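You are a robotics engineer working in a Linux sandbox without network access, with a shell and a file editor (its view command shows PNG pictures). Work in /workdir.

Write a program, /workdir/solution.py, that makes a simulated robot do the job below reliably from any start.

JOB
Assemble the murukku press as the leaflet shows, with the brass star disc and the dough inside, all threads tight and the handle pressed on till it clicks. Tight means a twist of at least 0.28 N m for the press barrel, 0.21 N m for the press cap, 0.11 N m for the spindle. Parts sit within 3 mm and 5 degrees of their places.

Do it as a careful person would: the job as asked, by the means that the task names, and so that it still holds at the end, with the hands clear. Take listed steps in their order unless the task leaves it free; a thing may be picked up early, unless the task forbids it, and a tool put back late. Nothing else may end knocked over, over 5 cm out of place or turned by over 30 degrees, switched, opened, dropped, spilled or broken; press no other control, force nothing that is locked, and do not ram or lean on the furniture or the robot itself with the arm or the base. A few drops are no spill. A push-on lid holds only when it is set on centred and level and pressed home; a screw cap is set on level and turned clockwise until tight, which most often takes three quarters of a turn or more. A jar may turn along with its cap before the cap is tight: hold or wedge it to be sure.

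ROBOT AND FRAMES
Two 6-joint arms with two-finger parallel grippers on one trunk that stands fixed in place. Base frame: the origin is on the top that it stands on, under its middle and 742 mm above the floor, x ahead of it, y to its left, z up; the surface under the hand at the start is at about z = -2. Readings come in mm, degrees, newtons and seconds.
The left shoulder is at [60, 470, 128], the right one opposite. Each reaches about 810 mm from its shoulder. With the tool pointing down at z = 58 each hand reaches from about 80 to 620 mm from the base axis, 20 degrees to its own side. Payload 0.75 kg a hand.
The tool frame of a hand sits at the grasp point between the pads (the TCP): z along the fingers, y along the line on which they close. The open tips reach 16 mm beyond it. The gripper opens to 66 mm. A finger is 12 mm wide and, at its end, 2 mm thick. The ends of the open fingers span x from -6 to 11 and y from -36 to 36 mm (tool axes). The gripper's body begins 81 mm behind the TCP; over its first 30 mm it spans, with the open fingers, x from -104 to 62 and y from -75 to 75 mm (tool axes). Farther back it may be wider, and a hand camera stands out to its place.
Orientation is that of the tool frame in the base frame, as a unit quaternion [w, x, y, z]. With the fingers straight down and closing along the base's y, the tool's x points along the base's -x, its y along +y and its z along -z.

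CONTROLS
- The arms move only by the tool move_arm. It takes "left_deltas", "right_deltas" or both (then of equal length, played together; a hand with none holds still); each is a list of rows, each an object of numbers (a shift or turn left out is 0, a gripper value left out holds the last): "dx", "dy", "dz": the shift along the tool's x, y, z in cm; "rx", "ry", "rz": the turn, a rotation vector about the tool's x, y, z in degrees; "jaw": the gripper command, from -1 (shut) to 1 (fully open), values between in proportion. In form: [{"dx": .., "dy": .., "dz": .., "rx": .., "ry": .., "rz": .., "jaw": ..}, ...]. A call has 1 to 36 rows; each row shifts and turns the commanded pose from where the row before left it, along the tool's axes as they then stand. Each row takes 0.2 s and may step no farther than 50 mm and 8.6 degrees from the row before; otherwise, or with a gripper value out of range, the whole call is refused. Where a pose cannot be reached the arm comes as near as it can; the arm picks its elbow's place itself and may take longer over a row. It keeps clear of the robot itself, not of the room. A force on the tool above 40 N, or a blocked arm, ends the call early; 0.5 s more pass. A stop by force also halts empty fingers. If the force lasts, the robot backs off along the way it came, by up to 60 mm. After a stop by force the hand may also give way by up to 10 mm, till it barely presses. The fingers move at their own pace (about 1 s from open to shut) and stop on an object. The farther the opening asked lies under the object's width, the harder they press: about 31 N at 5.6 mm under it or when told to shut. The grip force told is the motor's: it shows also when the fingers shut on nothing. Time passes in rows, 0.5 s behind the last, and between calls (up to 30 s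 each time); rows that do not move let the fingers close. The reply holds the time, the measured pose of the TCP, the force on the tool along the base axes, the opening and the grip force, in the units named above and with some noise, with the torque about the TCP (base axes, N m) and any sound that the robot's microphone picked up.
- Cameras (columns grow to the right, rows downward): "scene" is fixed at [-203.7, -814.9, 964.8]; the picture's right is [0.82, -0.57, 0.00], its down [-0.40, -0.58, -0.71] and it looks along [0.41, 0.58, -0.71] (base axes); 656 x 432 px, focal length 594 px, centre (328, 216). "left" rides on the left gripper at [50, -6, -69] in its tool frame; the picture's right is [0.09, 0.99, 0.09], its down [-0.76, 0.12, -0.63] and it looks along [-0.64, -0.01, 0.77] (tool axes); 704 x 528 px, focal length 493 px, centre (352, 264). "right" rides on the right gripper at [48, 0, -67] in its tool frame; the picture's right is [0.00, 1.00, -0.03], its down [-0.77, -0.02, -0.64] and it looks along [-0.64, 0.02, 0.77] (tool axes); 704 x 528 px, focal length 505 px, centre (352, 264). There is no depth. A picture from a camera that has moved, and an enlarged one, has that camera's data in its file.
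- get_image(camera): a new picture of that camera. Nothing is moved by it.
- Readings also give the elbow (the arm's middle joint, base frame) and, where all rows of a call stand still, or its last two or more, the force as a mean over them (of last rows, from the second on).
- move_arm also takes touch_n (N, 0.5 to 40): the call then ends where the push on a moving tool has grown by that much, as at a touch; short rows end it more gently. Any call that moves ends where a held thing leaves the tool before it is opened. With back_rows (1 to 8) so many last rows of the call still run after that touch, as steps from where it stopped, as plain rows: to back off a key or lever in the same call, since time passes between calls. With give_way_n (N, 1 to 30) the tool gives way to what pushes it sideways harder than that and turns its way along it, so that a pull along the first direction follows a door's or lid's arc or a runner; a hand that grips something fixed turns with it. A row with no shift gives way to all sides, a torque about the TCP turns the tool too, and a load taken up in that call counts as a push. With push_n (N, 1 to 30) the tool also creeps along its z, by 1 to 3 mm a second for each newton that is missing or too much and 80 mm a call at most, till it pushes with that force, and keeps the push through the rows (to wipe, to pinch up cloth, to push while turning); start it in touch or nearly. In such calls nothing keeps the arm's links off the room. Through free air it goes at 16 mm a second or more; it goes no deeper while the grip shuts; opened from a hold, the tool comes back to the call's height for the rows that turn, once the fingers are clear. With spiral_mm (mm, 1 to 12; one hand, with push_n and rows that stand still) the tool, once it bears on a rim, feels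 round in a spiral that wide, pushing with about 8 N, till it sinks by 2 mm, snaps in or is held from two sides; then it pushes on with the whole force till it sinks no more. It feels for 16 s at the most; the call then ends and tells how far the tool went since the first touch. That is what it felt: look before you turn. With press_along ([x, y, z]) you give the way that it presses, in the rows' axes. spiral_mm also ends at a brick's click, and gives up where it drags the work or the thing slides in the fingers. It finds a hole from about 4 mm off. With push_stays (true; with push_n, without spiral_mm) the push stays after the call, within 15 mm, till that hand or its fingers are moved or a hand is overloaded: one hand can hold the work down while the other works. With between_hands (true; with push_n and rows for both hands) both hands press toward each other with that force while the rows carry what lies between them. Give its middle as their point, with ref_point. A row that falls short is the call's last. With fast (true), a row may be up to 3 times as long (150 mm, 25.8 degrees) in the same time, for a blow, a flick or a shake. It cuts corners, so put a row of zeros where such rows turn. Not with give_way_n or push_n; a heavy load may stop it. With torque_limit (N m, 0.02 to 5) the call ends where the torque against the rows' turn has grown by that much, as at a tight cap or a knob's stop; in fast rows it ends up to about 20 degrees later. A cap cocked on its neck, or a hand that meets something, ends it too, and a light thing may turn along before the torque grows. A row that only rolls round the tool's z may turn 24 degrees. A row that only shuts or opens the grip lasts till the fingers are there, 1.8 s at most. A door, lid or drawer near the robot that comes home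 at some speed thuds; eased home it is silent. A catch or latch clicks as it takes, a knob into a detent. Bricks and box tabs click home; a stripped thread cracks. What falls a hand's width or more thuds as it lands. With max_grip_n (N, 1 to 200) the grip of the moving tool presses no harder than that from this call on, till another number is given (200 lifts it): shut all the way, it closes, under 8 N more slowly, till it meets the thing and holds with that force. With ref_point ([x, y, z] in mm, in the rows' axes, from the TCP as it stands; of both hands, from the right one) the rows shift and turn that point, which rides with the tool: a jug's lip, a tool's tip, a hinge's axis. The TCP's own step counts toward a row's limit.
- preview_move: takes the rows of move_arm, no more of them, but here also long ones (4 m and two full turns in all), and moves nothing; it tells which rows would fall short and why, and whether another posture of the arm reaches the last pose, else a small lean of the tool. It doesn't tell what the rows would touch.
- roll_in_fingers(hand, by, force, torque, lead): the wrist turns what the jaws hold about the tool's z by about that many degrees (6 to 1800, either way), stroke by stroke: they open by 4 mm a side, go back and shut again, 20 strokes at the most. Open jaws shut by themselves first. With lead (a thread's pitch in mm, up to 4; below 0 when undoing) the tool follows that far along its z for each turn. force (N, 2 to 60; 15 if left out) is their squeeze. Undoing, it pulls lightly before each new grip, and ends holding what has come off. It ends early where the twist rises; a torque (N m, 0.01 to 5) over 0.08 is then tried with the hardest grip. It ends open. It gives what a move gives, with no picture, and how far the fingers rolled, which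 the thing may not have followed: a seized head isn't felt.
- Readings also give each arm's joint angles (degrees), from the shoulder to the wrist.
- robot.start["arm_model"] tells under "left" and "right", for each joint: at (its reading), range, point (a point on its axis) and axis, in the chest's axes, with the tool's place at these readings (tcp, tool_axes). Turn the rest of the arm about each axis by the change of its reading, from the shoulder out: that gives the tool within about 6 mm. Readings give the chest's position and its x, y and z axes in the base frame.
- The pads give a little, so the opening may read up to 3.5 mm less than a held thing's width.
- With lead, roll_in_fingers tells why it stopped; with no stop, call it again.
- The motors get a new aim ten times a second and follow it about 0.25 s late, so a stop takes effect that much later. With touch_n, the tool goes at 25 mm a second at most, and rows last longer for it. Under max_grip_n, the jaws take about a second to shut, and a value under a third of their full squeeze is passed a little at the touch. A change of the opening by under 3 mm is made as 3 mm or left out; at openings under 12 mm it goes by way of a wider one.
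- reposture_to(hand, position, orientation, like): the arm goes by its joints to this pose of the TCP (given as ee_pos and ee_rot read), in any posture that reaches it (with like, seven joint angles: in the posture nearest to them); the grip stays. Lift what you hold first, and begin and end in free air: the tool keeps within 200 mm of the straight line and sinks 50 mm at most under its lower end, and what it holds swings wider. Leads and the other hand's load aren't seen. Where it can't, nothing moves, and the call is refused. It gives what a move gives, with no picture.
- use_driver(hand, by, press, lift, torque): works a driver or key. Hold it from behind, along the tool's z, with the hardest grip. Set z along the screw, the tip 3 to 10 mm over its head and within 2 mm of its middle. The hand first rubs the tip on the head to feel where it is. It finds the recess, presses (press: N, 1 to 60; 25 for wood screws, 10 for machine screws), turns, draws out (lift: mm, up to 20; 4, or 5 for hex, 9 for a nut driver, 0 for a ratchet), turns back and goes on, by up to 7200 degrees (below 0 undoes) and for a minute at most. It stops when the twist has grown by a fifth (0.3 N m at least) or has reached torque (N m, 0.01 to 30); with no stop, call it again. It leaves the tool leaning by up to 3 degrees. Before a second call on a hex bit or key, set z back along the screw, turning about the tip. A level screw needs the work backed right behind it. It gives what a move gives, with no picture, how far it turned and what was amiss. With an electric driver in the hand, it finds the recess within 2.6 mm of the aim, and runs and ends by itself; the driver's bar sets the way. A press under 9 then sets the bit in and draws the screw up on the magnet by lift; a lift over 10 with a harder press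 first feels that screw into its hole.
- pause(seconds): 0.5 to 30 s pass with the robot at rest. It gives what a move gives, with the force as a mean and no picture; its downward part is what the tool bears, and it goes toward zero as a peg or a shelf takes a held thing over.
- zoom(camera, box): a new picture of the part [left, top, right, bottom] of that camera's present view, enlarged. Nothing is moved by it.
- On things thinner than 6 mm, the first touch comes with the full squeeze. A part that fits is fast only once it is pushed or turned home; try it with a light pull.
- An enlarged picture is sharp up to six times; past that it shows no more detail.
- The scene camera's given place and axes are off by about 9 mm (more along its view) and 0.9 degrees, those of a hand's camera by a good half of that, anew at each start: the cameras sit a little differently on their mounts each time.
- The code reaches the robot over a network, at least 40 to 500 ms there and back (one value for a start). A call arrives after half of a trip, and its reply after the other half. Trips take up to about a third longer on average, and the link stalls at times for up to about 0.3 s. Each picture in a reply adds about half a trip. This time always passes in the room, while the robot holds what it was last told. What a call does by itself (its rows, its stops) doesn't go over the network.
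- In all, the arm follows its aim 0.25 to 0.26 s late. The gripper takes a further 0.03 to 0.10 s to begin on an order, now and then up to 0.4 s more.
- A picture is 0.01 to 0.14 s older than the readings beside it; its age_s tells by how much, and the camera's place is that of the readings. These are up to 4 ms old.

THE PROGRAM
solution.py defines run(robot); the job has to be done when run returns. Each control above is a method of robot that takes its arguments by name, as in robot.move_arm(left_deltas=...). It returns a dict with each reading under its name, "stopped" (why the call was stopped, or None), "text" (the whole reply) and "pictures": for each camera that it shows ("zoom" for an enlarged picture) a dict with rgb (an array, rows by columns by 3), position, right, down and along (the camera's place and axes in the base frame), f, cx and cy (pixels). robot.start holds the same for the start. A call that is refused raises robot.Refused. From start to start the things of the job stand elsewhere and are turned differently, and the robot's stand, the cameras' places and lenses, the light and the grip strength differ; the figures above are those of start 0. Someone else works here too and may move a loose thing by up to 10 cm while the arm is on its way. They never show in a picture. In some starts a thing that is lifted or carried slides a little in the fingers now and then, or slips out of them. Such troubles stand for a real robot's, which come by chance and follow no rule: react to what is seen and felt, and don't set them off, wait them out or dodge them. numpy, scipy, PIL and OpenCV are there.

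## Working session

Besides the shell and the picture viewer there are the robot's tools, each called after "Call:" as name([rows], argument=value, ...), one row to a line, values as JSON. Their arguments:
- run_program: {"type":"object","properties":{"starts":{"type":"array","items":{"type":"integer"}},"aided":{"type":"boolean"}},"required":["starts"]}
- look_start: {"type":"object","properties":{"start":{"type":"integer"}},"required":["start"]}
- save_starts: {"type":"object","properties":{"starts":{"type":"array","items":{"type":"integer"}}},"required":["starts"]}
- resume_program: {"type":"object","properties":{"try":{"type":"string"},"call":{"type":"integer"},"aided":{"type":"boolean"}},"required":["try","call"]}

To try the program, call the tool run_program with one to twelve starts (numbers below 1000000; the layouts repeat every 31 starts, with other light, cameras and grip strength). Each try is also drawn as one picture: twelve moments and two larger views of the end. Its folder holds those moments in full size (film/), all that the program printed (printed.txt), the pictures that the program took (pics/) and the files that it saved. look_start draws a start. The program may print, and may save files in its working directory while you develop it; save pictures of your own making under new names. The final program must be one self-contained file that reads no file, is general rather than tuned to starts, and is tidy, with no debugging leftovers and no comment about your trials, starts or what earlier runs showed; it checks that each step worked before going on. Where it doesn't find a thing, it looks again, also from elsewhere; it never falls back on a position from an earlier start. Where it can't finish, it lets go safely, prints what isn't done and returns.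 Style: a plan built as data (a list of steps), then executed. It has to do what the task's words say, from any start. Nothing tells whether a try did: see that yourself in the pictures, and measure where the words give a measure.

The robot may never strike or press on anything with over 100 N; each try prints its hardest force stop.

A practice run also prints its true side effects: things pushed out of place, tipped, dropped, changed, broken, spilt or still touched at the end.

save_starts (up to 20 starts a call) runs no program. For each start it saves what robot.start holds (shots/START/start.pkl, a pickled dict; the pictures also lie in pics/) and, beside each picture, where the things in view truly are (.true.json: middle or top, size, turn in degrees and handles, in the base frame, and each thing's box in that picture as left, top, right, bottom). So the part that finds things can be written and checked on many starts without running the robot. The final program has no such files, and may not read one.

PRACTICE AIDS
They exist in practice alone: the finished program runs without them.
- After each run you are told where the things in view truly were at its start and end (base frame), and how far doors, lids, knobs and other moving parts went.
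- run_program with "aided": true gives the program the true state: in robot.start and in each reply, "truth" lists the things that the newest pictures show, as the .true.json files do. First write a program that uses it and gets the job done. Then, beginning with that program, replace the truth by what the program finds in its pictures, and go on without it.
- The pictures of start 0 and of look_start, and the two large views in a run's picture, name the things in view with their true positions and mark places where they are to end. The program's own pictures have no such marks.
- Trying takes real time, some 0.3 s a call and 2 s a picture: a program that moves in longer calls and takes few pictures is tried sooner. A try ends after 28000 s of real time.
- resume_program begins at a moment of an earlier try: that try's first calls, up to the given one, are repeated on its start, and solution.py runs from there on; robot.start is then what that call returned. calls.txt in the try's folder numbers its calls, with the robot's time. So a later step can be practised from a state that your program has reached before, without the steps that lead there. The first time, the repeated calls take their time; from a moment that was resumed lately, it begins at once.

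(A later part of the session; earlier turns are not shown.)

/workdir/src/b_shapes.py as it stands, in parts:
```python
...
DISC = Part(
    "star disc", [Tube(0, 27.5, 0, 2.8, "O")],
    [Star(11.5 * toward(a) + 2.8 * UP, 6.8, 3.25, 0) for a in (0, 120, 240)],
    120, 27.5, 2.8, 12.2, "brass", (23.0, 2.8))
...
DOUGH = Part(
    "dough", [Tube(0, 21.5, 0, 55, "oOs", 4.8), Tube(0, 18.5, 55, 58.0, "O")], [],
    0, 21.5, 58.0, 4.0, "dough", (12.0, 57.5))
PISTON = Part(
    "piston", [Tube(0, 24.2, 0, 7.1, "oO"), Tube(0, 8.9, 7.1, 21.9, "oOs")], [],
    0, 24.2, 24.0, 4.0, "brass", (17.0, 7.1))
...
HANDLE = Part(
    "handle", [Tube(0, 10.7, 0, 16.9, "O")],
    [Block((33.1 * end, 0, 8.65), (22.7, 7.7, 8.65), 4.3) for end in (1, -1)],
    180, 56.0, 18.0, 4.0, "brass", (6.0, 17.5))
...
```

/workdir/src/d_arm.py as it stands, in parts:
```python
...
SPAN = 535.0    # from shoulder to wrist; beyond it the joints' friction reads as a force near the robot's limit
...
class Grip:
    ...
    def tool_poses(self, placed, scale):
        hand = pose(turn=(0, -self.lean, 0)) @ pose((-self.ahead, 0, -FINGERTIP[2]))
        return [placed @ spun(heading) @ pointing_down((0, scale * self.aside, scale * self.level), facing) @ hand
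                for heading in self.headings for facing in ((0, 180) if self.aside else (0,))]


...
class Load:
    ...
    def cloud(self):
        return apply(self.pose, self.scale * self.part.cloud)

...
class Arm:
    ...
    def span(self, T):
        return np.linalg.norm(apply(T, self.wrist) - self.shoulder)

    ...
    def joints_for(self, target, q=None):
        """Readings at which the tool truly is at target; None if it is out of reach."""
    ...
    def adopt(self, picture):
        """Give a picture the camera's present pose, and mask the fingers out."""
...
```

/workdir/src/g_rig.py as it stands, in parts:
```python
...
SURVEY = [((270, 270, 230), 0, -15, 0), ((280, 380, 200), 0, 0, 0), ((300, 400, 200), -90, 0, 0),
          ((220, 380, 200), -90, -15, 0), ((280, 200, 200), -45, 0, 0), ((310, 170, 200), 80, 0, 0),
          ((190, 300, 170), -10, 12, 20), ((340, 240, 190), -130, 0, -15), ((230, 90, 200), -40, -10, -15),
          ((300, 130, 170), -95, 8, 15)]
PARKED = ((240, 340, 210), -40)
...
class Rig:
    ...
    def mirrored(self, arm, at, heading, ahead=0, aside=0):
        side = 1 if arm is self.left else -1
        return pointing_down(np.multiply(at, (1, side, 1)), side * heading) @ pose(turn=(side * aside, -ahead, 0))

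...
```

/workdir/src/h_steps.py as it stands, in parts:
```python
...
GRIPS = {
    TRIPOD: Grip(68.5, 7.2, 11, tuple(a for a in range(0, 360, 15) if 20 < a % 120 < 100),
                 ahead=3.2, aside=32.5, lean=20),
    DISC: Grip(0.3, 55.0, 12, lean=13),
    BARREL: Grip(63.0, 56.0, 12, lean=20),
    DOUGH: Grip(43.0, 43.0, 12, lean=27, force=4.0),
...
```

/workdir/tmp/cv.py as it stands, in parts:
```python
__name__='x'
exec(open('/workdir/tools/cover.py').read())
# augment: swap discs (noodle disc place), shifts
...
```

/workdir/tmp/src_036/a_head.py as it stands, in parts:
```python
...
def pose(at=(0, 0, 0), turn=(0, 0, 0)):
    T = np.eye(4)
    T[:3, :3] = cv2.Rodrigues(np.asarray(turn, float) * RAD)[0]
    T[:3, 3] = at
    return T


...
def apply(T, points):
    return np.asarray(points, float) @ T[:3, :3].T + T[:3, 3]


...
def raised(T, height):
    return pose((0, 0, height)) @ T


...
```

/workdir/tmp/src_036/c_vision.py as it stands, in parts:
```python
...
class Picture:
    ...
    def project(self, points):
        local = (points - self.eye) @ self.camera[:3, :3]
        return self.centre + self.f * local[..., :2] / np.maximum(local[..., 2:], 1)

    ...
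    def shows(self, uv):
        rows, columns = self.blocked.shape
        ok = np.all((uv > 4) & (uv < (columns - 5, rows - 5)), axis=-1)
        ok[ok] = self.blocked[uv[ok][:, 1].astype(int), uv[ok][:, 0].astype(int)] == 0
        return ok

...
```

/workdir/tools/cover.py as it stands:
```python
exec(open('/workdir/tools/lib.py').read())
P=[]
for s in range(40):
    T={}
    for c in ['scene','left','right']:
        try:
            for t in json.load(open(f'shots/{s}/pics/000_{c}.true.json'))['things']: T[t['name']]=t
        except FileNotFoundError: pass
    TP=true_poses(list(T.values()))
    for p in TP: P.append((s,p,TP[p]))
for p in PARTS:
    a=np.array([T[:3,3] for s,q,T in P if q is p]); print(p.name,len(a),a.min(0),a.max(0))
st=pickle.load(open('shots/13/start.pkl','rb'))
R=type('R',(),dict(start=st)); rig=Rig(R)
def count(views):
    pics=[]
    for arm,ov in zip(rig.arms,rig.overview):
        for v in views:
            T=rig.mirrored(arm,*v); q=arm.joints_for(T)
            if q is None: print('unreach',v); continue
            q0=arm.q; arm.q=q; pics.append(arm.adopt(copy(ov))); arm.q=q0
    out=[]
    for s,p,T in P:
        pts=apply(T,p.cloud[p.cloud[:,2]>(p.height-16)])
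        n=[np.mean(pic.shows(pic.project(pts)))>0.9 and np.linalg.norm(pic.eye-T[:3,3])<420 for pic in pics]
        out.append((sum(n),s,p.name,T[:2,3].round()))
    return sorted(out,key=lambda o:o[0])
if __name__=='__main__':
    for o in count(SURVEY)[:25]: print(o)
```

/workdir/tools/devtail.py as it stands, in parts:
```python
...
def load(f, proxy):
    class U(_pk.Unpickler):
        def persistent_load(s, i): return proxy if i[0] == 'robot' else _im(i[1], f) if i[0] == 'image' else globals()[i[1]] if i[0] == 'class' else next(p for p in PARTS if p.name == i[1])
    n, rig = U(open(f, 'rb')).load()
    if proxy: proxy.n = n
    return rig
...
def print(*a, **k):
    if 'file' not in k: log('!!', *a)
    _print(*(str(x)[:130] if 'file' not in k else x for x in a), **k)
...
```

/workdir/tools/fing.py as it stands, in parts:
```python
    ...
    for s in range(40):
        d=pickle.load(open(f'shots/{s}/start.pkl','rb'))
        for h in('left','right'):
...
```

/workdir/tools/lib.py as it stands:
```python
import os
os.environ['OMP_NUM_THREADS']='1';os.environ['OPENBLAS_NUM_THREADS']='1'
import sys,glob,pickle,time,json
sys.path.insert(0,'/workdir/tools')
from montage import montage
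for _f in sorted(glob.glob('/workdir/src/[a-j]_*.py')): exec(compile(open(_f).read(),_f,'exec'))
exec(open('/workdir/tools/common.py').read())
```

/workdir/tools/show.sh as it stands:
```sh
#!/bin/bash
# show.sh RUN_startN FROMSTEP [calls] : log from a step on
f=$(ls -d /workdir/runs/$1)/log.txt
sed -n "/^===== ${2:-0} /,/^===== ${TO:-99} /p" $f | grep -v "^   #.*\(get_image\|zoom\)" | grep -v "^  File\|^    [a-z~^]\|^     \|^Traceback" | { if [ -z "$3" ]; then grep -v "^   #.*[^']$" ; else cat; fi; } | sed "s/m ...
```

Call:
run_program(starts=[7,11,13,1,3,6,8,9,10,12,14,15], aided=true)

```text
start 7: the program ran to its end; ended at 1083 s after 575 calls; force stops 0; side effects: none; picture: runs/043_start7/film.png
truly, at the start (base frame, mm): press tripod middle [364.0, -21.0, 34.0], turned 149.0 degrees; star disc middle [314.0, 204.0, 9.0], turned -108.0 degrees; dough roll middle [444.0, 280.0, 29.0], turned 92.0 degrees; piston middle [151.0, -238.0, 11.0], turned -106.0 degrees; press barrel middle [440.0, 154.0, 43.0], turned -60.0 degrees; press cap middle [318.0, -232.0, 13.0], turned 121.0 degrees; spindle middle [347.0, -316.0, 49.0], turned -111.0 degrees; wooden handle middle [220.0, -323.0, 8.0], turned -20.0 degrees; disc tray middle [386.0, 236.0, 1.0], turned -103.0 degrees; noodle disc middle [332.0, 300.0, 9.0], turned -103.0 degrees; murukku press leaflet middle [596.0, -116.0, 127.0], turned -98.0 degrees; spindle tray middle [261.0, -275.0, 12.0], turned -79.0 degrees
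truly, at the end (base frame, mm): press tripod middle [136.0, -78.0, 34.0], turned 129.0 degrees; dough roll middle [154.0, -67.0, 94.0], turned 26.0 degrees; press barrel middle [151.0, -67.0, 110.0], turned -62.0 degrees; press cap middle [151.0, -67.0, 160.0], turned -133.0 degrees; spindle middle [151.0, -67.0, 198.0], turned 53.0 degrees; wooden handle middle [151.0, -67.0, 245.0], turned 77.0 degrees; spindle tray middle [260.0, -275.0, 12.0], turned -79.0 degrees; noodle disc middle [332.0, 300.0, 9.0], turned -103.0 degrees; disc tray middle [386.0, 236.0, 1.0], turned -103.0 degrees; napkin middle [229.0, -608.0, 18.0], its own corners [[233.0, -590.0, -5.0], [204.0, -705.0, 3.0], [238.0, -727.0, -5.0], [322.0, -504.0, -5.0]], 30% lying open; murukku press leaflet middle [596.0, -116.0, 127.0], turned -98.0 degrees
ok 575 calls; real 1208 s

start 11: the program ran to its end; ended at 1115 s after 911 calls; force stops 1, the hardest at 40 N; side effects: none; picture: runs/043_start11/film.png
truly, at the start (base frame, mm): press tripod middle [350.0, -57.0, 35.0], turned 19.0 degrees; star disc middle [300.0, 204.0, 6.0], turned -98.0 degrees; dough roll middle [421.0, 277.0, 28.0], turned -72.0 degrees; piston middle [271.0, -246.0, 11.0], turned 24.0 degrees; press barrel middle [431.0, 201.0, 43.0], turned -139.0 degrees; press cap middle [404.0, -296.0, 12.0], turned -122.0 degrees; spindle middle [402.0, -374.0, 51.0], turned 129.0 degrees; wooden handle middle [274.0, -373.0, 7.0], turned -24.0 degrees; disc tray middle [376.0, 244.0, -1.0], turned -101.0 degrees; noodle disc middle [319.0, 305.0, 6.0], turned -101.0 degrees; spindle tray middle [323.0, -319.0, 12.0], turned -102.0 degrees; murukku press leaflet middle [620.0, 16.0, 126.0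], turned -98.0 degrees
truly, at the end (base frame, mm): press tripod middle [137.0, -61.0, 35.0], turned 20.0 degrees; star disc middle [144.0, -80.0, 66.0], turned -140.0 degrees; dough roll middle [421.0, 277.0, 28.0], turned -72.0 degrees; piston middle [271.0, -246.0, 11.0], turned 24.0 degrees; press barrel middle [431.0, 200.0, 43.0], turned -150.0 degrees; press cap middle [404.0, -296.0, 12.0], turned -122.0 degrees; spindle middle [402.0, -374.0, 51.0], turned 129.0 degrees; wooden handle middle [274.0, -373.0, 7.0], turned -24.0 degrees; noodle disc middle [319.0, 305.0, 6.0], turned -101.0 degrees; spindle tray middle [323.0, -319.0, 12.0], turned -102.0 degrees; disc tray middle [376.0, 244.0, -1.0], turned -101.0 degrees; napkin middle [239.0, -606.0, 16.0], its own corners [[243.0, -587.0, -6.0], [214.0, -703.0, 2.0], [247.0, -724.0, -6.0], [333.0, -502.0, -6.0]], 30% lying open
set the barrel into the ring: the barrel does not find its place on the tripod
set the barrel into the ring: stopped in row 2 (left hand): the force on the tool passed its limit at 40 N (the readings are from 
set the barrel into the ring: the barrel does not find its place on the tripod
set the barrel into the ring: the barrel does not find its place on the tripod
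set the barrel into the ring: the barrel does not find its place on the tripod
set the barrel into the ring: the barrel does not find its place on the tripod
Not done: set the barrel into the ring

start 13: the program ran to its end; ended at 297 s after 142 calls; force stops 0; side effects: none; picture: runs/043_start13/film.png
truly, at the start (base frame, mm): press tripod middle [275.0, -9.0, 33.0], turned 40.0 degrees; star disc middle [166.0, 196.0, 9.0], turned -47.0 degrees; dough roll middle [239.0, 350.0, 28.0], turned -180.0 degrees; piston middle [270.0, -245.0, 11.0], turned 151.0 degrees; press barrel middle [292.0, 246.0, 41.0], turned 127.0 degrees; press cap middle [384.0, -234.0, 12.0], turned 89.0 degrees; spindle middle [425.0, -329.0, 47.0], turned 2.0 degrees; wooden handle middle [311.0, -331.0, 8.0], turned -143.0 degrees; disc tray middle [213.0, 270.0, 1.0], turned -72.0 degrees; murukku press leaflet middle [518.0, 121.0, 127.0], turned -80.0 degrees; spindle tray middle [345.0, -284.0, 12.0], turned -83.0 degrees; noodle disc middle [130.0, 299.0, 9.0], turned -72.0 degrees
truly, at the end (base frame, mm): press tripod middle [154.0, -59.0, 33.0], turned 17.0 degrees; star disc middle [213.0, 195.0, 0.0], turned -62.0 degrees; dough roll middle [239.0, 350.0, 28.0], turned -180.0 degrees; piston middle [270.0, -245.0, 11.0], turned 151.0 degrees; press barrel middle [292.0, 246.0, 41.0], turned 127.0 degrees; press cap middle [384.0, -234.0, 12.0], turned 89.0 degrees; spindle middle [425.0, -329.0, 47.0], turned 2.0 degrees; wooden handle middle [311.0, -331.0, 8.0], turned -143.0 degrees; disc tray middle [213.0, 270.0, 1.0], turned -72.0 degrees; noodle disc middle [130.0, 299.0, 9.0], turned -72.0 degrees; spindle tray middle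 [345.0, -284.0, 12.0], turned -83.0 degrees; napkin middle [382.0, -538.0, 18.0], its own corners [[379.0, -520.0, -5.0], [393.0, -638.0, 3.0], [432.0, -646.0, -5.0], [432.0, -408.0, -5.0]], 30% lying open; murukku press leaflet middle [518.0, 121.0, 127.0], turned -80.0 degrees
lay the star disc into the ring: the fingers have missed the star disc
lay the star disc into the ring: the fingers have missed the star disc
lay the star disc into the ring: the fingers have missed the star disc
lay the star disc into the ring: the fingers have missed the star disc
lay the star disc into the ring: the fingers have missed the star disc
lay the star disc into the ring: the fingers have missed the star disc
Not done: lay the star disc into the ring

start 1: the program ran to its end; ended at 208 s after 86 calls; force stops 0; side effects: none; picture: runs/043_start1/film.png
truly, at the start (base frame, mm): press tripod middle [355.0, -84.0, 38.0], turned -176.0 degrees; star disc middle [206.0, 141.0, 11.0], turned -94.0 degrees; dough roll middle [324.0, 274.0, 32.0], turned 118.0 degrees; piston middle [262.0, -307.0, 14.0], turned 114.0 degrees; press barrel middle [358.0, 149.0, 46.0], turned -129.0 degrees; press cap middle [396.0, -261.0, 15.0], turned -37.0 degrees; spindle middle [422.0, -353.0, 53.0], turned -115.0 degrees; wooden handle middle [325.0, -392.0, 10.0], turned -136.0 degrees; disc tray middle [262.0, 205.0, 3.0], turned -77.0 degrees; noodle disc middle [181.0, 241.0, 11.0], turned -77.0 degrees; murukku press leaflet middle [573.0, -53.0, 129.0], turned -79.0 degrees; spindle tray middle [332.0, -344.0, 15.0], turned -72.0 degrees
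truly, at the end (base frame, mm): press tripod middle [355.0, -84.0, 38.0], turned -176.0 degrees; star disc middle [206.0, 141.0, 11.0], turned -94.0 degrees; dough roll middle [324.0, 274.0, 32.0], turned 118.0 degrees; piston middle [262.0, -307.0, 14.0], turned 114.0 degrees; press barrel middle [358.0, 149.0, 46.0], turned -129.0 degrees; press cap middle [396.0, -261.0, 15.0], turned -37.0 degrees; spindle middle [422.0, -353.0, 53.0], turned -115.0 degrees; wooden handle middle [325.0, -392.0, 10.0], turned -136.0 degrees; noodle disc middle [181.0, 241.0, 11.0], turned -77.0 degrees; disc tray middle [262.0, 205.0, 3.0], turned -77.0 degrees; murukku press leaflet middle [573.0, -53.0, 129.0], turned -79.0 degrees; spindle tray middle [332.0, -344.0, 15.0], turned -72.0 degrees
find the parts: stopped in row 15 (left hand): the arm was blocked (upper arm on something outside); the commanded pose is now the
find the parts: stopped in row 15 (left hand): the arm was blocked (upper arm on something outside); the commanded pose is now the
find the parts: stopped in row 15 (left hand): the arm was blocked (upper arm on something outside); the commanded pose is now the
find the parts: stopped in row 15 (left hand): the arm was blocked (upper arm on something outside); the commanded pose is now the
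find the parts: stopped in row 15 (left hand): the arm was blocked (upper arm on something outside); the commanded pose is now the
find the parts: stopped in row 15 (left hand): the arm was blocked (upper arm on something outside); the commanded pose is now the
Not done: find the parts

start 3: the program ran to its end; ended at 976 s after 512 calls; force stops 0; side effects: none; picture: runs/043_start3/film.png
truly, at the start (base frame, mm): press tripod middle [298.0, 23.0, 36.0], turned 18.0 degrees; star disc middle [253.0, 236.0, 12.0], turned 86.0 degrees; dough roll middle [394.0, 338.0, 31.0], turned -29.0 degrees; piston middle [261.0, -207.0, 14.0], turned 161.0 degrees; press barrel middle [388.0, 225.0, 44.0], turned -60.0 degrees; press cap middle [396.0, -216.0, 16.0], turned -165.0 degrees; spindle middle [376.0, -309.0, 50.0], turned -6.0 degrees; wooden handle middle [265.0, -310.0, 11.0], turned -174.0 degrees; disc tray middle [323.0, 282.0, 5.0], turned -98.0 degrees; noodle disc middle [264.0, 344.0, 12.0], turned -98.0 degrees; spindle tray middle [337.0, -253.0, 15.0], turned -94.0 degrees; murukku press leaflet middle [627.0, 47.0, 132.0], turned -87.0 degrees
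truly, at the end (base frame, mm): press tripod middle [160.0, -59.0, 36.0], turned 31.0 degrees; dough roll middle [167.0, -72.0, 92.0], turned -90.0 degrees; piston middle [168.0, -74.0, 131.0], turned -174.0 degrees; press barrel middle [169.0, -73.0, 106.0], turned 43.0 degrees; press cap middle [169.0, -73.0, 153.0], turned 105.0 degrees; spindle middle [169.0, -73.0, 189.0], turned -40.0 degrees; wooden handle middle [169.0, -73.0, 234.0], turned -104.0 degrees; noodle disc middle [264.0, 344.0, 12.0], turned -98.0 degrees; disc tray middle [323.0, 282.0, 5.0], turned -98.0 degrees; spindle tray middle [335.0, -254.0, 15.0], turned -94.0 degrees; napkin middle [356.0, -536.0, 22.0], its own corners [[356.0, -517.0, -1.0], [349.0, -636.0, 7.0], [386.0, -650.0, -1.0], [428.0, -416.0, -1.0]], 30% lying open
stand the tripod within reach: the tripod has been moved
ok 512 calls; real 1126 s

start 6: the program ran to its end; ended at 591 s after 233 calls; force stops 0; side effects: none; picture: runs/043_start6/film.png
truly, at the start (base frame, mm): press tripod middle [190.0, -39.0, 30.0], turned 92.0 degrees; star disc middle [108.0, 168.0, 5.0], turned -129.0 degrees; dough roll middle [254.0, 248.0, 25.0], turned -33.0 degrees; piston middle [259.0, -277.0, 7.0], turned -14.0 degrees; press barrel middle [246.0, 129.0, 38.0], turned 174.0 degrees; press cap middle [409.0, -247.0, 8.0], turned 70.0 degrees; spindle middle [418.0, -325.0, 45.0], turned 145.0 degrees; wooden handle middle [320.0, -343.0, 4.0], turned -179.0 degrees; disc tray middle [181.0, 202.0, -3.0], turned -102.0 degrees; spindle tray middle [353.0, -296.0, 8.0], turned -77.0 degrees; murukku press leaflet middle [537.0, 44.0, 123.0], turned -76.0 degrees; noodle disc middle [128.0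, 268.0, 5.0], turned -102.0 degrees
truly, at the end (base frame, mm): press tripod middle [117.0, -88.0, 30.0], turned 84.0 degrees; star disc middle [108.0, 168.0, 5.0], turned -129.0 degrees; dough roll middle [254.0, 248.0, 25.0], turned -33.0 degrees; piston middle [136.0, -91.0, 71.0], turned 28.0 degrees; press barrel middle [246.0, 129.0, 38.0], turned 174.0 degrees; press cap middle [409.0, -247.0, 8.0], turned 70.0 degrees; spindle middle [418.0, -325.0, 45.0], turned 145.0 degrees; wooden handle middle [320.0, -343.0, 4.0], turned -179.0 degrees; noodle disc middle [128.0, 268.0, 5.0], turned -102.0 degrees; spindle tray middle [353.0, -296.0, 8.0], turned -77.0 degrees; disc tray middle [181.0, 202.0, -3.0], turned -102.0 degrees; napkin middle [387.0, -581.0, 13.0], its own corners [[383.0, -562.0, -9.0], [400.0, -680.0, -1.0], [439.0, -687.0, -9.0], [434.0, -449.0, -9.0]], 30% lying open; murukku press leaflet middle [537.0, 44.0, 123.0], turned -76.0 degrees
lay the star disc into the ring: the star disc has been moved
lay the star disc into the ring: the star disc is not to be seen
lay the star disc into the ring: the star disc is not to be seen
lay the star disc into the ring: the star disc is not to be seen
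lay the star disc into the ring: the star disc is not to be seen
lay the star disc into the ring: the star disc is not to be seen
Not done: lay the star disc into the ring

start 8: the program ran to its end; ended at 875 s after 527 calls; force stops 0; side effects: none; picture: runs/043_start8/film.png
truly, at the start (base frame, mm): press tripod middle [334.0, 96.0, 30.0], turned 104.0 degrees; star disc middle [353.0, 327.0, 5.0], turned 85.0 degrees; dough roll middle [471.0, 410.0, 24.0], turned -126.0 degrees; piston middle [213.0, -194.0, 8.0], turned -56.0 degrees; press barrel middle [471.0, 342.0, 37.0], turned 137.0 degrees; press cap middle [374.0, -242.0, 9.0], turned 13.0 degrees; spindle middle [350.0, -328.0, 44.0], turned -20.0 degrees; wooden handle middle [233.0, -275.0, 5.0], turned -166.0 degrees; disc tray middle [418.0, 372.0, -2.0], turned -89.0 degrees; noodle disc middle [351.0, 418.0, 5.0], turned -89.0 degrees; murukku press leaflet middle [615.0, 18.0, 125.0], turned -97.0 degrees; spindle tray middle [292.0, -259.0, 9.0], turned -104.0 degrees
truly, at the end (base frame, mm): press tripod middle [156.0, -93.0, 30.0], turned 136.0 degrees; dough roll middle [169.0, -83.0, 87.0], turned 163.0 degrees; press barrel middle [168.0, -80.0, 100.0], turned -173.0 degrees; press cap middle [168.0, -80.0, 148.0], turned -178.0 degrees; spindle middle [168.0, -80.0, 186.0], turned 36.0 degrees; wooden handle middle [168.0, -80.0, 230.0], turned -105.0 degrees; spindle tray middle [292.0, -259.0, 9.0], turned -104.0 degrees; noodle disc middle [351.0, 418.0, 5.0], turned -89.0 degrees; napkin middle [250.0, -511.0, 15.0], its own corners [[253.0, -492.0, -7.0], [226.0, -608.0, 1.0], [260.0, -629.0, -7.0], [341.0, -405.0, -7.0]], 30% lying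 open; disc tray middle [418.0, 372.0, -2.0], turned -89.0 degrees
lay the star disc into the ring: stopped in row 8 (left hand): the held thing left the tool; the commanded pose is now the measure
ok 527 calls; real 987 s

start 9: the program ran to its end; ended at 1002 s after 473 calls; force stops 0; side effects: none; picture: runs/043_start9/film.png
truly, at the start (base frame, mm): press tripod middle [281.0, -25.0, 29.0], turned -16.0 degrees; star disc middle [197.0, 200.0, 5.0], turned -103.0 degrees; dough roll middle [305.0, 332.0, 24.0], turned -70.0 degrees; piston middle [250.0, -293.0, 7.0], turned -179.0 degrees; press barrel middle [340.0, 217.0, 36.0], turned -135.0 degrees; press cap middle [407.0, -269.0, 9.0], turned -142.0 degrees; spindle middle [453.0, -348.0, 43.0], turned -84.0 degrees; wooden handle middle [303.0, -391.0, 4.0], turned 176.0 degrees; disc tray middle [262.0, 255.0, -2.0], turned -83.0 degrees; noodle disc middle [183.0, 297.0, 5.0], turned -83.0 degrees; spindle tray middle [350.0, -318.0, 8.0], turned -75.0 degrees; murukku press leaflet middle [574.0, 34.0, 124.0], turned -82.0 degrees
truly, at the end (base frame, mm): press tripod middle [180.0, 36.0, 29.0], turned -14.0 degrees; dough roll middle [176.0, 22.0, 86.0], turned -111.0 degrees; piston middle [250.0, -293.0, 7.0], turned -179.0 degrees; press barrel middle [176.0, 19.0, 99.0], turned -77.0 degrees; press cap middle [407.0, -269.0, 9.0], turned -142.0 degrees; spindle middle [453.0, -348.0, 43.0], turned -84.0 degrees; wooden handle middle [303.0, -391.0, 4.0], turned 176.0 degrees; noodle disc middle [183.0, 297.0, 5.0], turned -83.0 degrees; disc tray middle [262.0, 255.0, -2.0], turned -83.0 degrees; spindle tray middle [350.0, -318.0, 8.0], turned -75.0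 degrees; napkin middle [361.0, -593.0, 15.0], its own corners [[360.0, -575.0, -8.0], [362.0, -694.0, 0.0], [401.0, -705.0, -8.0], [423.0, -469.0, -8.0]], 30% lying open
put the dough into the barrel: the dough is not to be seen
put the dough into the barrel: the dough is not to be seen
put the dough into the barrel: the dough is not to be seen
put the dough into the barrel: the dough is not to be seen
put the dough into the barrel: the dough is not to be seen
put the dough into the barrel: the dough is not to be seen
Not done: put the dough into the barrel

start 10: the program ran to its end; ended at 1079 s after 606 calls; force stops 0; side effects: none; picture: runs/043_start10/film.png
truly, at the start (base frame, mm): press tripod middle [306.0, 5.0, 35.0], turned 115.0 degrees; star disc middle [252.0, 248.0, 12.0], turned -79.0 degrees; dough roll middle [382.0, 349.0, 31.0], turned 20.0 degrees; piston middle [217.0, -220.0, 14.0], turned -57.0 degrees; press barrel middle [389.0, 207.0, 43.0], turned -29.0 degrees; press cap middle [386.0, -245.0, 15.0], turned 38.0 degrees; spindle middle [374.0, -330.0, 49.0], turned -63.0 degrees; wooden handle middle [260.0, -333.0, 11.0], turned 180.0 degrees; disc tray middle [331.0, 290.0, 5.0], turned -98.0 degrees; murukku press leaflet middle [573.0, 61.0, 131.0], turned -94.0 degrees; noodle disc middle [266.0, 353.0, 12.0], turned -98.0 degrees; spindle tray middle [298.0, -281.0, 15.0], turned -99.0 degrees
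truly, at the end (base frame, mm): press tripod middle [150.0, -88.0, 35.0], turned 119.0 degrees; dough roll middle [165.0, -78.0, 91.0], turned -73.0 degrees; piston middle [164.0, -80.0, 128.0], turned -28.0 degrees; press barrel middle [165.0, -80.0, 105.0], turned 34.0 degrees; press cap middle [165.0, -80.0, 152.0], turned -55.0 degrees; spindle middle [165.0, -80.0, 186.0], turned 40.0 degrees; wooden handle middle [165.0, -80.0, 230.0], turned -105.0 degrees; noodle disc middle [266.0, 353.0, 12.0], turned -98.0 degrees; spindle tray middle [298.0, -281.0, 15.0], turned -99.0 degrees; disc tray middle [331.0, 290.0, 5.0], turned -98.0 degrees; napkin middle [252.0, -527.0, 22.0], its own corners [[254.0, -509.0, -1.0], [234.0, -626.0, 7.0], [269.0, -645.0, -1.0], [337.0, -417.0, -1.0]], 30% lying open; murukku press leaflet middle [573.0, 61.0, 131.0], turned -94.0 degrees
set the spindle into the cap: the spindle has been moved
set the spindle into the cap: the spindle has been moved
screw the spindle tight: stopped in row 2 (right hand): the held thing left the tool; the commanded pose is now the measured one
ok 606 calls; real 1191 s

start 12: the program ran to its end; ended at 1096 s after 641 calls; force stops 2, the hardest at 40 N; side effects: none; picture: runs/043_start12/film.png
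truly, at the start (base frame, mm): press tripod middle [406.0, 44.0, 36.0], turned -127.0 degrees; star disc middle [313.0, 280.0, 9.0], turned 77.0 degrees; dough roll middle [421.0, 394.0, 30.0], turned 55.0 degrees; piston middle [232.0, -154.0, 12.0], turned -141.0 degrees; press barrel middle [451.0, 279.0, 45.0], turned -77.0 degrees; press cap middle [389.0, -187.0, 14.0], turned 20.0 degrees; spindle middle [317.0, -328.0, 52.0], turned 53.0 degrees; wooden handle middle [225.0, -264.0, 9.0], turned 170.0 degrees; spindle tray middle [284.0, -228.0, 13.0], turned -114.0 degrees; disc tray middle [376.0, 329.0, 1.0], turned -87.0 degrees; noodle disc middle [305.0, 376.0, 9.0], turned -87.0 degrees; murukku press leaflet middle [618.0, 8.0, 128.0], turned -96.0 degrees
truly, at the end (base frame, mm): press tripod middle [135.0, -82.0, 36.0], turned 167.0 degrees; dough roll middle [140.0, -65.0, 100.0], turned -21.0 degrees; piston middle [139.0, -64.0, 144.0], turned -109.0 degrees; press barrel middle [139.0, -63.0, 115.0], turned -30.0 degrees; press cap middle [139.0, -63.0, 168.0], turned 162.0 degrees; spindle middle [139.0, -63.0, 210.0], turned -70.0 degrees; wooden handle middle [139.0, -63.0, 259.0], turned -102.0 degrees; noodle disc middle [305.0, 376.0, 9.0], turned -87.0 degrees; disc tray middle [376.0, 329.0, 1.0], turned -87.0 degrees; spindle tray middle [284.0, -228.0, 13.0], turned -114.0 degrees; napkin middle [256.0, -523.0, 18.0], its own corners [[260.0, -505.0, -5.0], [233.0, -621.0, 3.0], [268.0, -642.0, -5.0], [347.0, -417.0, -5.0]], 30% lying open
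find the parts: stopped in row 15 (left hand): the force on the tool passed its limit at 40 N (the readings are from after the sto
put the dough into the barrel: stopped in row 5 (left hand): the force on the tool passed its limit at 40 N (the readings are from
ok 641 calls; real 1266 s

start 14: the program ran to its end; ended at 951 s after 543 calls; force stops 0; side effects: none; picture: runs/043_start14/film.png
truly, at the start (base frame, mm): press tripod middle [292.0, 0.0, 39.0], turned 85.0 degrees; star disc middle [242.0, 236.0, 12.0], turned 115.0 degrees; dough roll middle [343.0, 350.0, 33.0], turned 94.0 degrees; piston middle [229.0, -277.0, 16.0], turned -59.0 degrees; press barrel middle [381.0, 221.0, 47.0], turned 105.0 degrees; press cap middle [368.0, -255.0, 17.0], turned 38.0 degrees; spindle middle [394.0, -378.0, 54.0], turned 140.0 degrees; wooden handle middle [289.0, -363.0, 13.0], turned -35.0 degrees; disc tray middle [312.0, 289.0, 5.0], turned -85.0 degrees; murukku press leaflet middle [589.0, -55.0, 132.0], turned -94.0 degrees; noodle disc middle [235.0, 332.0, 12.0], turned -85.0 degrees; spindle tray middle [318.0, -320.0, 17.0], turned -91.0 degrees
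truly, at the end (base frame, mm): press tripod middle [159.0, -53.0, 39.0], turned 8.0 degrees; dough roll middle [164.0, -71.0, 100.0], turned 9.0 degrees; press barrel middle [162.0, -72.0, 114.0], turned 101.0 degrees; press cap middle [162.0, -72.0, 165.0], turned 140.0 degrees; wooden handle middle [162.0, -72.0, 252.0], turned 67.0 degrees; noodle disc middle [235.0, 332.0, 12.0], turned -85.0 degrees; disc tray middle [312.0, 289.0, 5.0], turned -85.0 degrees; spindle tray middle [318.0, -320.0, 17.0], turned -91.0 degrees; napkin middle [272.0, -606.0, 22.0], its own corners [[274.0, -588.0, 0.0], [255.0, -705.0, 7.0], [291.0, -724.0, 0.0], [355.0, -494.0, 0.0]], 30% lying open
lay the piston on the dough: stopped in row 5 (right hand): the held thing left the tool; the commanded pose is now the measured o
lay the piston on the dough: stopped in row 29 (right hand): the held thing left the tool; the commanded pose is now the measured 
ok 543 calls; real 1098 s

start 15: the program ran to its end; ended at 996 s after 535 calls; force stops 0; side effects: none; picture: runs/043_start15/film.png
truly, at the start (base frame, mm): press tripod middle [353.0, -91.0, 28.0], turned 41.0 degrees; star disc middle [271.0, 166.0, 5.0], turned -69.0 degrees; dough roll middle [356.0, 295.0, 23.0], turned 139.0 degrees; piston middle [248.0, -306.0, 7.0], turned -13.0 degrees; press barrel middle [381.0, 208.0, 36.0], turned -159.0 degrees; press cap middle [382.0, -337.0, 8.0], turned 164.0 degrees; spindle middle [370.0, -404.0, 42.0], turned -76.0 degrees; wooden handle middle [294.0, -395.0, 4.0], turned -84.0 degrees; disc tray middle [326.0, 227.0, -3.0], turned -79.0 degrees; noodle disc middle [251.0, 267.0, 5.0], turned -79.0 degrees; spindle tray middle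 [326.0, -363.0, 8.0], turned -102.0 degrees; murukku press leaflet middle [587.0, -66.0, 124.0], turned -89.0 degrees
truly, at the end (base frame, mm): press tripod middle [148.0, -55.0, 28.0], turned 53.0 degrees; dough roll middle [162.0, -68.0, 84.0], turned 97.0 degrees; press barrel middle [162.0, -65.0, 97.0], turned 85.0 degrees; press cap middle [162.0, -65.0, 143.0], turned -84.0 degrees; spindle middle [162.0, -65.0, 180.0], turned -32.0 degrees; wooden handle middle [162.0, -65.0, 223.0], turned -103.0 degrees; noodle disc middle [251.0, 267.0, 5.0], turned -79.0 degrees; spindle tray middle [326.0, -363.0, 8.0], turned -102.0 degrees; disc tray middle [326.0, 226.0, -3.0], turned -79.0 degrees; napkin middle [303.0, -629.0, 14.0], its own corners [[304.0, -610.0, -8.0], [294.0, -729.0, 0.0], [331.0, -744.0, -8.0], [378.0, -511.0, -8.0]], 30% lying open
ok 535 calls; real 1171 s
```

```bash
cd /workdir; for s in 1 12; do W=260 TO=1 tools/show.sh 043_start$s 0 c | grep -v seen | head -12; done; python - <<'EOF'
__name__='x'
import io,contextlib
with contextlib.redirect_stdout(io.StringIO()): exec(open('/workdir/tools/cover.py').read())
for v in SURVEY: print(v, rig.left.joints_for(rig.mirrored(rig.left,*v)), round(rig.left.span(rig.mirrored(rig.left,*v))))
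print(rig.left.limits, rig.left.hinges)
EOF
```

```text
===== 0 find the parts
 #1 t3 mv 9} p[270.4, 270.2, 230.4] F[10.7, -9.2, 3.4] M[-.1, -.36, .09] o66.0 g0.0 
 #3 t7 mv 6} p[278.8, 385.9, 199.6] F[11.1, -6.3, 6.2] M[-.01, .34, .04] o66.0 g0.2 
 #5 t13 mv 15} p[298.0, 406.7, 198.9] F[-9.4, .8, -5.8] M[0.03, .01, .08] o66.0 g0.1 
 #7 t17 mv 5} p[221.4, 386.2, 204.1] F[9.8, -6.3, 2.8] M[-.37, -.21, -.08] o66.0 g0.0 
 #9 t22 mv 9} p[281.9, 205.3, 200.5] F[-7.3, 11.5, -4.8] M[0.36, .14, -.03] o66.0 g0.1 
 #11 t30 mv 20} p[310.4, 174.0, 198.4] F[-2.8, 3.5, -.1] M[0.3, .25, -.01] o66.0 g0.1 
 #13 t36 mv 16} p[204.9, 287.0, 167.2] F[-5.4, 1.8, -8.0] M[-.29, -.17, .03] o66.0 g0.1 STOP:stopped in row 15 (left hand): the arm was blocked (upper arm on something outside); the commanded pose is now the measured one ['the left upper arm leant on something
!! find the parts: stopped in row 15 (left hand): the arm was blocked (upper arm on something outside); the commanded pose is now the measured one
 #14 t37 mv 2} p[205.9, 287.8, 166.9] F[-2.4, 4.2, -6.7] M[-.21, -.06, .05] o66.0 g0.1 ['hardest press of base, trunk or arm so far: 63 N', 'stops so far: 1']
 #15 t39 mv 7} p[273.1, 276.1, 228.9] F[-11.1, 6.8, -7.8] M[-.25, -.28, .07] o66.0 g0.1 ['hardest press of base, trunk or arm so far: 63 N', 'stops so far: 1']
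 #17 t43 mv 6} p[279.9, 384.5, 199.7] F[10.6, -7.0, 5.1] M[0.07, .38, .04] o66.0 g0.1 ['hardest press of base, trunk or arm so far: 63 N', 'stops so far: 1']
===== 0 find the parts
 #1 t2 mv 6} p[269.8, 270.0, 228.0] F[10.0, -7.9, 4.6] M[0.24, .18, -.02] o65.9 g0.0 
 #3 t7 mv 6} p[277.5, 377.8, 202.0] F[10.0, -4.7, 5.3] M[0.01, .35, .03] o65.9 g0.0 
 #5 t13 mv 15} p[302.8, 397.3, 198.3] F[-9.1, .5, -6.5] M[0.02, -.39, .01] o65.9 g0.1 
 #7 t19 mv 5} p[220.2, 377.4, 201.0] F[9.8, -7.1, 3.3] M[-.35, -.21, -.08] o65.9 g0.0 
 #9 t24 mv 9} p[278.7, 196.9, 202.1] F[-6.2, 10.0, -4.2] M[0.09, -.05, -.02] o65.9 g0.0 
 #11 t31 mv 20} p[305.3, 167.7, 201.3] F[-9.3, 10.7, -6.9] M[-.33, -.2, .01] o65.9 g0.1 
 #13 t36 mv 16} p[189.6, 298.7, 171.9] F[6.2, -9.1, 5.5] M[0.26, .13, -.03] o65.9 g0.0 
 #15 t44 mv 20} p[337.5, 237.6, 189.5] F[-8.8, 5.8, -3.7] M[-.22, -.11, .06] o65.9 g0.1 
 #17 t52 mv 16} p[254.3, 116.6, 204.2] F[6.1, -12.5, 8.3] M[-.43, -.03, .38] o65.9 g0.0 STOP:stopped in row 15 (left hand): the force on the tool passed its limit at 40 N (the readings are from after the stop) (hand on the other arm); the commanded pose is now
!! find the parts: stopped in row 15 (left hand): the force on the tool passed its limit at 40 N (the readings are from after the stop) (hand on the other arm); the commanded pose is now the measured one
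 #18 t53 mv 2} p[254.7, 116.4, 203.5] F[3.5, -5.4, 2.2] M[-.44, -.11, .31] o65.9 g0.1 ['stops so far: 1, the hardest at 40 N']
((270, 270, 230), 0, -15, 0) [ 37.37  -5.66  97.47   9.21 100.11  37.99] 442
((280, 380, 200), 0, 0, 0) [ 22.23 -22.69 118.05   0.02  84.67  22.18] 361
((300, 400, 200), -90, 0, 0) [ 16.26 -20.31 116.1   -0.04  84.21 -73.78] 369
((220, 380, 200), -90, -15, 0) [ 41.51 -27.31 122.85 -11.24  94.46 -48.43] 340
((280, 200, 200), -45, 0, 0) [50.81 -1.83 97.57  0.01 84.29  5.76] 442
((310, 170, 200), 80, 0, 0) [ 50.17   6.13  87.72   0.04  86.1  130.12] 476
((190, 300, 170), -10, 12, 20) [ 43.34 -42.24 139.26  11.22  62.23  29.87] 265
((340, 240, 190), -130, 0, -15) [ 39.29  -8.4  108.1    0.15  65.29 -90.79] 402
((230, 90, 200), -40, -10, -15) [ 69.69  22.73  65.7   -8.34 107.65  28.24] 539
((300, 130, 170), -95, 8, 15) [ 47.18  15.01  82.9   15.95  88.08 -49.25] 491
[[-175.  175.]
 [-104.   70.]
 [   2.  178.]
 [-175.  175.]
 [-105.  126.]
 [-175.  175.]] [[ 59.9 470.   80. ]
 [ 59.9 470.  128. ]
 [106.4 415.5 425.4]
 [235.8 263.9 441.9]
 [300.5 188.1 450.1]
 [299.5 189.  345.4]]
```

View /workdir/runs/043_start1/film.png

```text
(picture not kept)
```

```bash
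cd /workdir && cat > tmp/cv.py <<'EOF'
__name__='x'
import io,contextlib
with contextlib.redirect_stdout(io.StringIO()): exec(open('/workdir/tools/cover.py').read())
L=rig.left
print('parked',L.joints_for(rig.mirrored(L,*PARKED)),L.joints_for(rig.mirrored(L,(280,320,210),-40)))
print('start shoulders',sorted(round(pickle.load(open(f'shots/{s}/start.pkl','rb'))['left_joint angles'][1]) for s in range(31)))
for p in (DISC,DOUGH,PISTON,HANDLE):
    o=[]
    for s,pp,T in P:
        if pp is p:
            a=rig.left if T[1,3]>0 else rig.right
            G=min(GRIPS[p].tool_poses(T,1),key=a.effort); o.append((round(a.joints_for(G)[1]),round(a.joints_for(raised(G,60))[1]),s))
    print(p.name,sorted(o)[:5])
rng=np.random.default_rng(0)
P0=list(P)
for s,p,T in P0:
    for k in range(2): P.append((s,p,pose((*rng.uniform(-30,30,2),0))@T))
    if p is DISC and s%3==0: P.append((s,p,pose((0,100,0))@T))
PT=[apply(T,p.cloud[p.cloud[:,2]>(p.height-16)][::2]) for s,p,T in P]
def vec(v):
    n=np.zeros(len(P))
    for arm,ov in zip(rig.arms,rig.overview):
        T=rig.mirrored(arm,*v); q=arm.joints_for(T)
        if q is None or arm.span(T)>SPAN+6 or q[1]<-17: return None
        q0=arm.q; arm.q=q; pic=arm.adopt(copy(ov)); arm.q=q0
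        n+=[np.linalg.norm(pic.eye-T[:3,3])<400 and np.mean(pic.shows(pic.project(pts)))>0.9 for (s,p,T),pts in zip(P,PT)]
    return n
S=[((270, 270, 230), 0, -15, 0), ((320, 390, 200), -90, 0, 0), ((310, 170, 200), 80, 0, 0),
          ((290, 240, 170), -10, 12, 20), ((340, 240, 190), -130, 0, -15), ((230, 90, 200), -40, -10, -15),
          ((300, 130, 170), -95, 8, 15)]
base=[vec(v) for v in S]; print([L.joints_for(rig.mirrored(L,*v))[1].round() for v in S])
cur=sum(b for b in base if b is not None)
C={}
for v in product([(x,y,200) for x in (140,180,220,260,300,340) for y in (140,180,220,260,300,340,380)],(-135,-90,-45,0,45,90),(0,-15),(0,)):
    if np.hypot(*v[0][:2])<220: continue
    n=vec(v)
    if n is not None: C[v]=n
print(len(C),np.bincount(cur.astype(int)))
for k in range(4):
    v=min(C,key=lambda v:(0.25**(cur+C[v])).sum()); cur=cur+C[v]; print(v,np.bincount(cur.astype(int)))
EOF
time python tmp/cv.py
```

```text
parked [ 35.82 -25.9  118.59  -0.    87.33  -4.23] [ 34.27 -17.37 111.64  -0.    85.76  -5.78]
start shoulders [1, 1, 2, 3, 4, 4, 4, 4, 4, 6, 7, 8, 8, 10, 11, 11, 11, 11, 12, 12, 13, 13, 13, 15, 15, 17, 18, 20, 22, 23, 25]
star disc [(-9, -19, 17), (-7, -16, 4), (-7, -16, 16), (-7, -16, 35), (-5, -13, 10)]
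dough [(-36, -44, 13), (-36, -44, 18), (-31, -40, 19), (-21, -30, 21), (-19, -28, 17)]
piston [(-14, -23, 29), (-9, -18, 18), (-8, -16, 0), (-8, -16, 31), (-7, -15, 20)]
handle [(-12, -22, 25), (-11, -21, 19), (-11, -20, 20), (-10, -19, 0), (-10, -19, 30)]
[np.float64(-6.0), np.float64(-16.0), np.float64(6.0), np.float64(-18.0), np.float64(-8.0), np.float64(23.0), np.float64(15.0)]
308 [ 96 145 225 347 127  16  12]
((340, 380, 200), -135, -15, 0) [ 41 124 191 219 321  51  21]
((300, 300, 200), -135, -15, 0) [ 25  90 179 212 206 195  53   8]
((340, 340, 200), -45, 0, 0) [ 10  63 181 190 180 206 118  17   3]
((300, 380, 200), 0, -15, 0) [  1  51 165 188 157 185 178  31  10   2]
real	0m13.155s
user	0m12.698s
sys	0m0.172s
```

```bash
cd /workdir && W=190 TO=3 tools/show.sh 043_start6 0 | cut -c1-170 | sed -n '1,60p'; ls runs/043_start6/*.jpg | head -20
```

```text
===== 0 find the parts
 seen | cost .0 s 1.000 table -4.0 new [] 3.2s
 seen | cost .0 s 1.000 table -4.0 new [] 1.7s
 seen dough:0.85/1.0 | cost 2.9 s 1.050 table -2.2 new ['dough'] 2.9s
 seen dough:0.88/1.0 | cost 9.2 s 1.029 table 3.4 new [] 2.7s
 seen barrel:0.95/0.9 | cost 10.2 s 1.026 table 4.3 new ['barrel'] 2.5s
 seen dough:0.87/0.9 | cost 65.7 s 1.035 table 1.7 new [] 2.6s
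 seen barrel:0.91/0.8 dough:0.83/1.0 | cost 68.4 s 1.034 table 1.3 new ['dough', 'barrel'] 4.0s
 seen barrel:0.99/1.0 dough:0.85/0.9 | cost 72.2 s 1.036 table 1.3 new ['dough', 'barrel'] 3.9s
 seen barrel:0.96/1.0 | cost 101.2 s 1.055 table -3.3 new [] 2.5s
 seen tripod:0.83/1.0 barrel:0.97/0.7 | cost 111.2 s 1.057 table -5.4 new ['tripod', 'barrel'] 4.1s
 seen piston:0.95/1.0 cap:0.96/1.0 spindle:0.84/1.0 handle:0.97/1.0 | cost 122.0 s 1.056 table -9.0 new ['piston', 'cap', 'spindle', 'handle'] 2.4s
 seen piston:0.93/0.8 spindle:0.79/1.0 handle:0.93/1.0 | cost 172.5 s 1.049 table -8.5 new [] .8s
 seen piston:0.97/1.0 cap:0.92/0.8 handle:1.00/1.0 | cost 199.6 s 1.045 table -8.3 new [] 1.3s
 seen piston:0.95/1.0 | cost 215.1 s 1.042 table -7.6 new [] .7s
 seen cap:0.95/0.9 | cost 234.8 s 1.038 table -6.6 new [] 1.1s
 seen piston:0.96/1.0 cap:0.90/0.6 spindle:0.87/0.8 handle:1.00/1.0 | cost 246.0 s 1.035 table -6.1 new [] .9s
 seen piston:0.92/1.0 cap:0.98/1.0 spindle:0.89/1.0 | cost 256.3 s 1.033 table -6.0 new [] 1.5s
 seen tripod:0.87/1.0 star disc:0.78/0.6 barrel:0.88/1.0 piston:0.94/1.0 | cost 261.5 s 1.031 table -6.5 new ['star disc'] 1.4s
 seen tripod:0.91/1.0 cap:0.95/0.9 | cost 268.5 s 1.031 table -6.7 new [] .6s
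 seen tripod:0.92/1.0 barrel:0.95/1.0 dough:0.87/0.7 | cost 274.6 s 1.030 table -6.2 new ['dough'] 1.2s
 seen | cost 274.6 s 1.030 table -6.2 new [] .0s
 seen cap:0.92/1.0 handle:0.96/0.9 | cost 288.5 s 1.030 table -6.3 new [] .5s
 seen dough:0.90/1.0 | cost 292.9 s 1.030 table -6.2 new ['dough'] .7s
 seen | cost 292.9 s 1.030 table -6.2 new [] .1s
 seen dough:0.91/1.0 | cost 338.6 s 1.030 table -6.9 new [] .3s
 seen dough:0.89/1.0 | cost 369.0 s 1.031 table -6.0 new [] .3s
 seen barrel:0.94/0.9 | cost 369.3 s 1.031 table -6.0 new ['barrel'] .7s
 seen dough:0.86/0.9 | cost 418.1 s 1.033 table -6.0 new [] .3s
 seen barrel:0.91/0.8 dough:0.88/1.0 | cost 426.6 s 1.033 table -6.3 new ['dough', 'barrel'] 1.5s
 seen barrel:0.99/1.0 dough:0.86/0.9 | cost 427.7 s 1.033 table -6.3 new ['barrel', 'dough'] 1.6s
 seen barrel:0.95/1.0 | cost 455.2 s 1.034 table -6.6 new [] .4s
 seen barrel:0.99/0.7 | cost 454.7 s 1.034 table -6.6 new ['barrel'] .8s
 seen | cost 454.7 s 1.034 table -6.6 new [] .1s
 seen | cost 454.7 s 1.034 table -6.6 new [] .1s
 seen | cost 454.7 s 1.034 table -6.6 new [] .4s
 seen | cost 454.7 s 1.034 table -6.6 new [] .1s
 seen | cost 454.7 s 1.034 table -6.6 new [] .4s
 seen | cost 454.7 s 1.034 table -6.6 new [] .1s
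 seen | cost 454.7 s 1.034 table -6.6 new [] 1.1s
 seen barrel:0.89/1.0 dough:0.90/0.8 | cost 458.4 s 1.034 table -6.6 new ['dough'] .9s
 seen | cost 458.4 s 1.034 table -6.6 new [] .1s
 seen barrel:0.95/1.0 dough:0.88/0.7 | cost 459.2 s 1.034 table -6.6 new [] .3s
left [-.37 -.51 2.51 -2.7 -3.1 -7.2 -.13 -8.75 -2.26 .91 -1.07 -1.88 -.25 .3 .12 -.29 .04]
right [-.74 .01 -.45 .65 -2.68 .44 .13 8.75 2.56 -.05 .13 .39 -.02 -.17 -.17 .25 . ]
 dough 2 [272.04 257.76 -2.98] tilt .1 [18.04 9.76 2.02]
 barrel 3 [262. 138.95 -3.47] tilt .0 [16. 9.95 1.53]
 tripod 4 [223.71 -29.15 -7.06] tilt .0 [14.99 9.2 2.94]
 piston 7 [272.37 -269.41 -1.45] tilt .0 [13.37 7.59 3.55]
 cap 7 [423.21 -239.44 -3.41] tilt .1 [14.21 7.56 1.59]
 spindle 4 [431.77 -317.97 -2.15] tilt .0 [13.77 7.03 2.85]
 handle 5 [333.47 -335.91 -2.97] tilt .0 [13.47 7.09 2.03]
 star disc 1 [275.44 -269.62 5.57] tilt .0 [167.44 -437.62 2.57]
== checkpoint s0 41 real 267 s
===== 1 stand the tripod within reach
 seen tripod:0.91/1.0 | cost 461.1 s 1.034 table -6.6 new [] .6s
 settled 0 calls, miss [-.82 -.37 -. -.11 -.33 .25]
 settled 10 calls, miss [0.28 .63 .54 .41 -.1 .15]
 DIP .9 [0.12 .02 -.11]
 seen tripod:0.89/1.0 | cost 461.9 s 1.034 table -6.6 new [] .6s
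runs/043_start6/ov_0044_obs.jpg
runs/043_start6/ov_0065_obs.jpg
runs/043_start6/ov_0068_obs.jpg
runs/043_start6/ov_0074_obs.jpg
runs/043_start6/ov_0081_obs.jpg
runs/043_start6/ov_0098_obs.jpg
runs/043_start6/ov_0100_obs.jpg
runs/043_start6/ov_0102_obs.jpg
runs/043_start6/ov_0104_obs.jpg
runs/043_start6/ov_0106_obs.jpg
runs/043_start6/ov_0108_obs.jpg
runs/043_start6/ov_0110_obs.jpg
runs/043_start6/ov_0112_obs.jpg
runs/043_start6/ov_0114_obs.jpg
runs/043_start6/ov_0116_obs.jpg
runs/043_start6/ov_0118_obs.jpg
runs/043_start6/ov_0120_obs.jpg
runs/043_start6/ov_0122_obs.jpg
runs/043_start6/ov_0125_obs.jpg
runs/043_start6/ov_0127_obs.jpg
```

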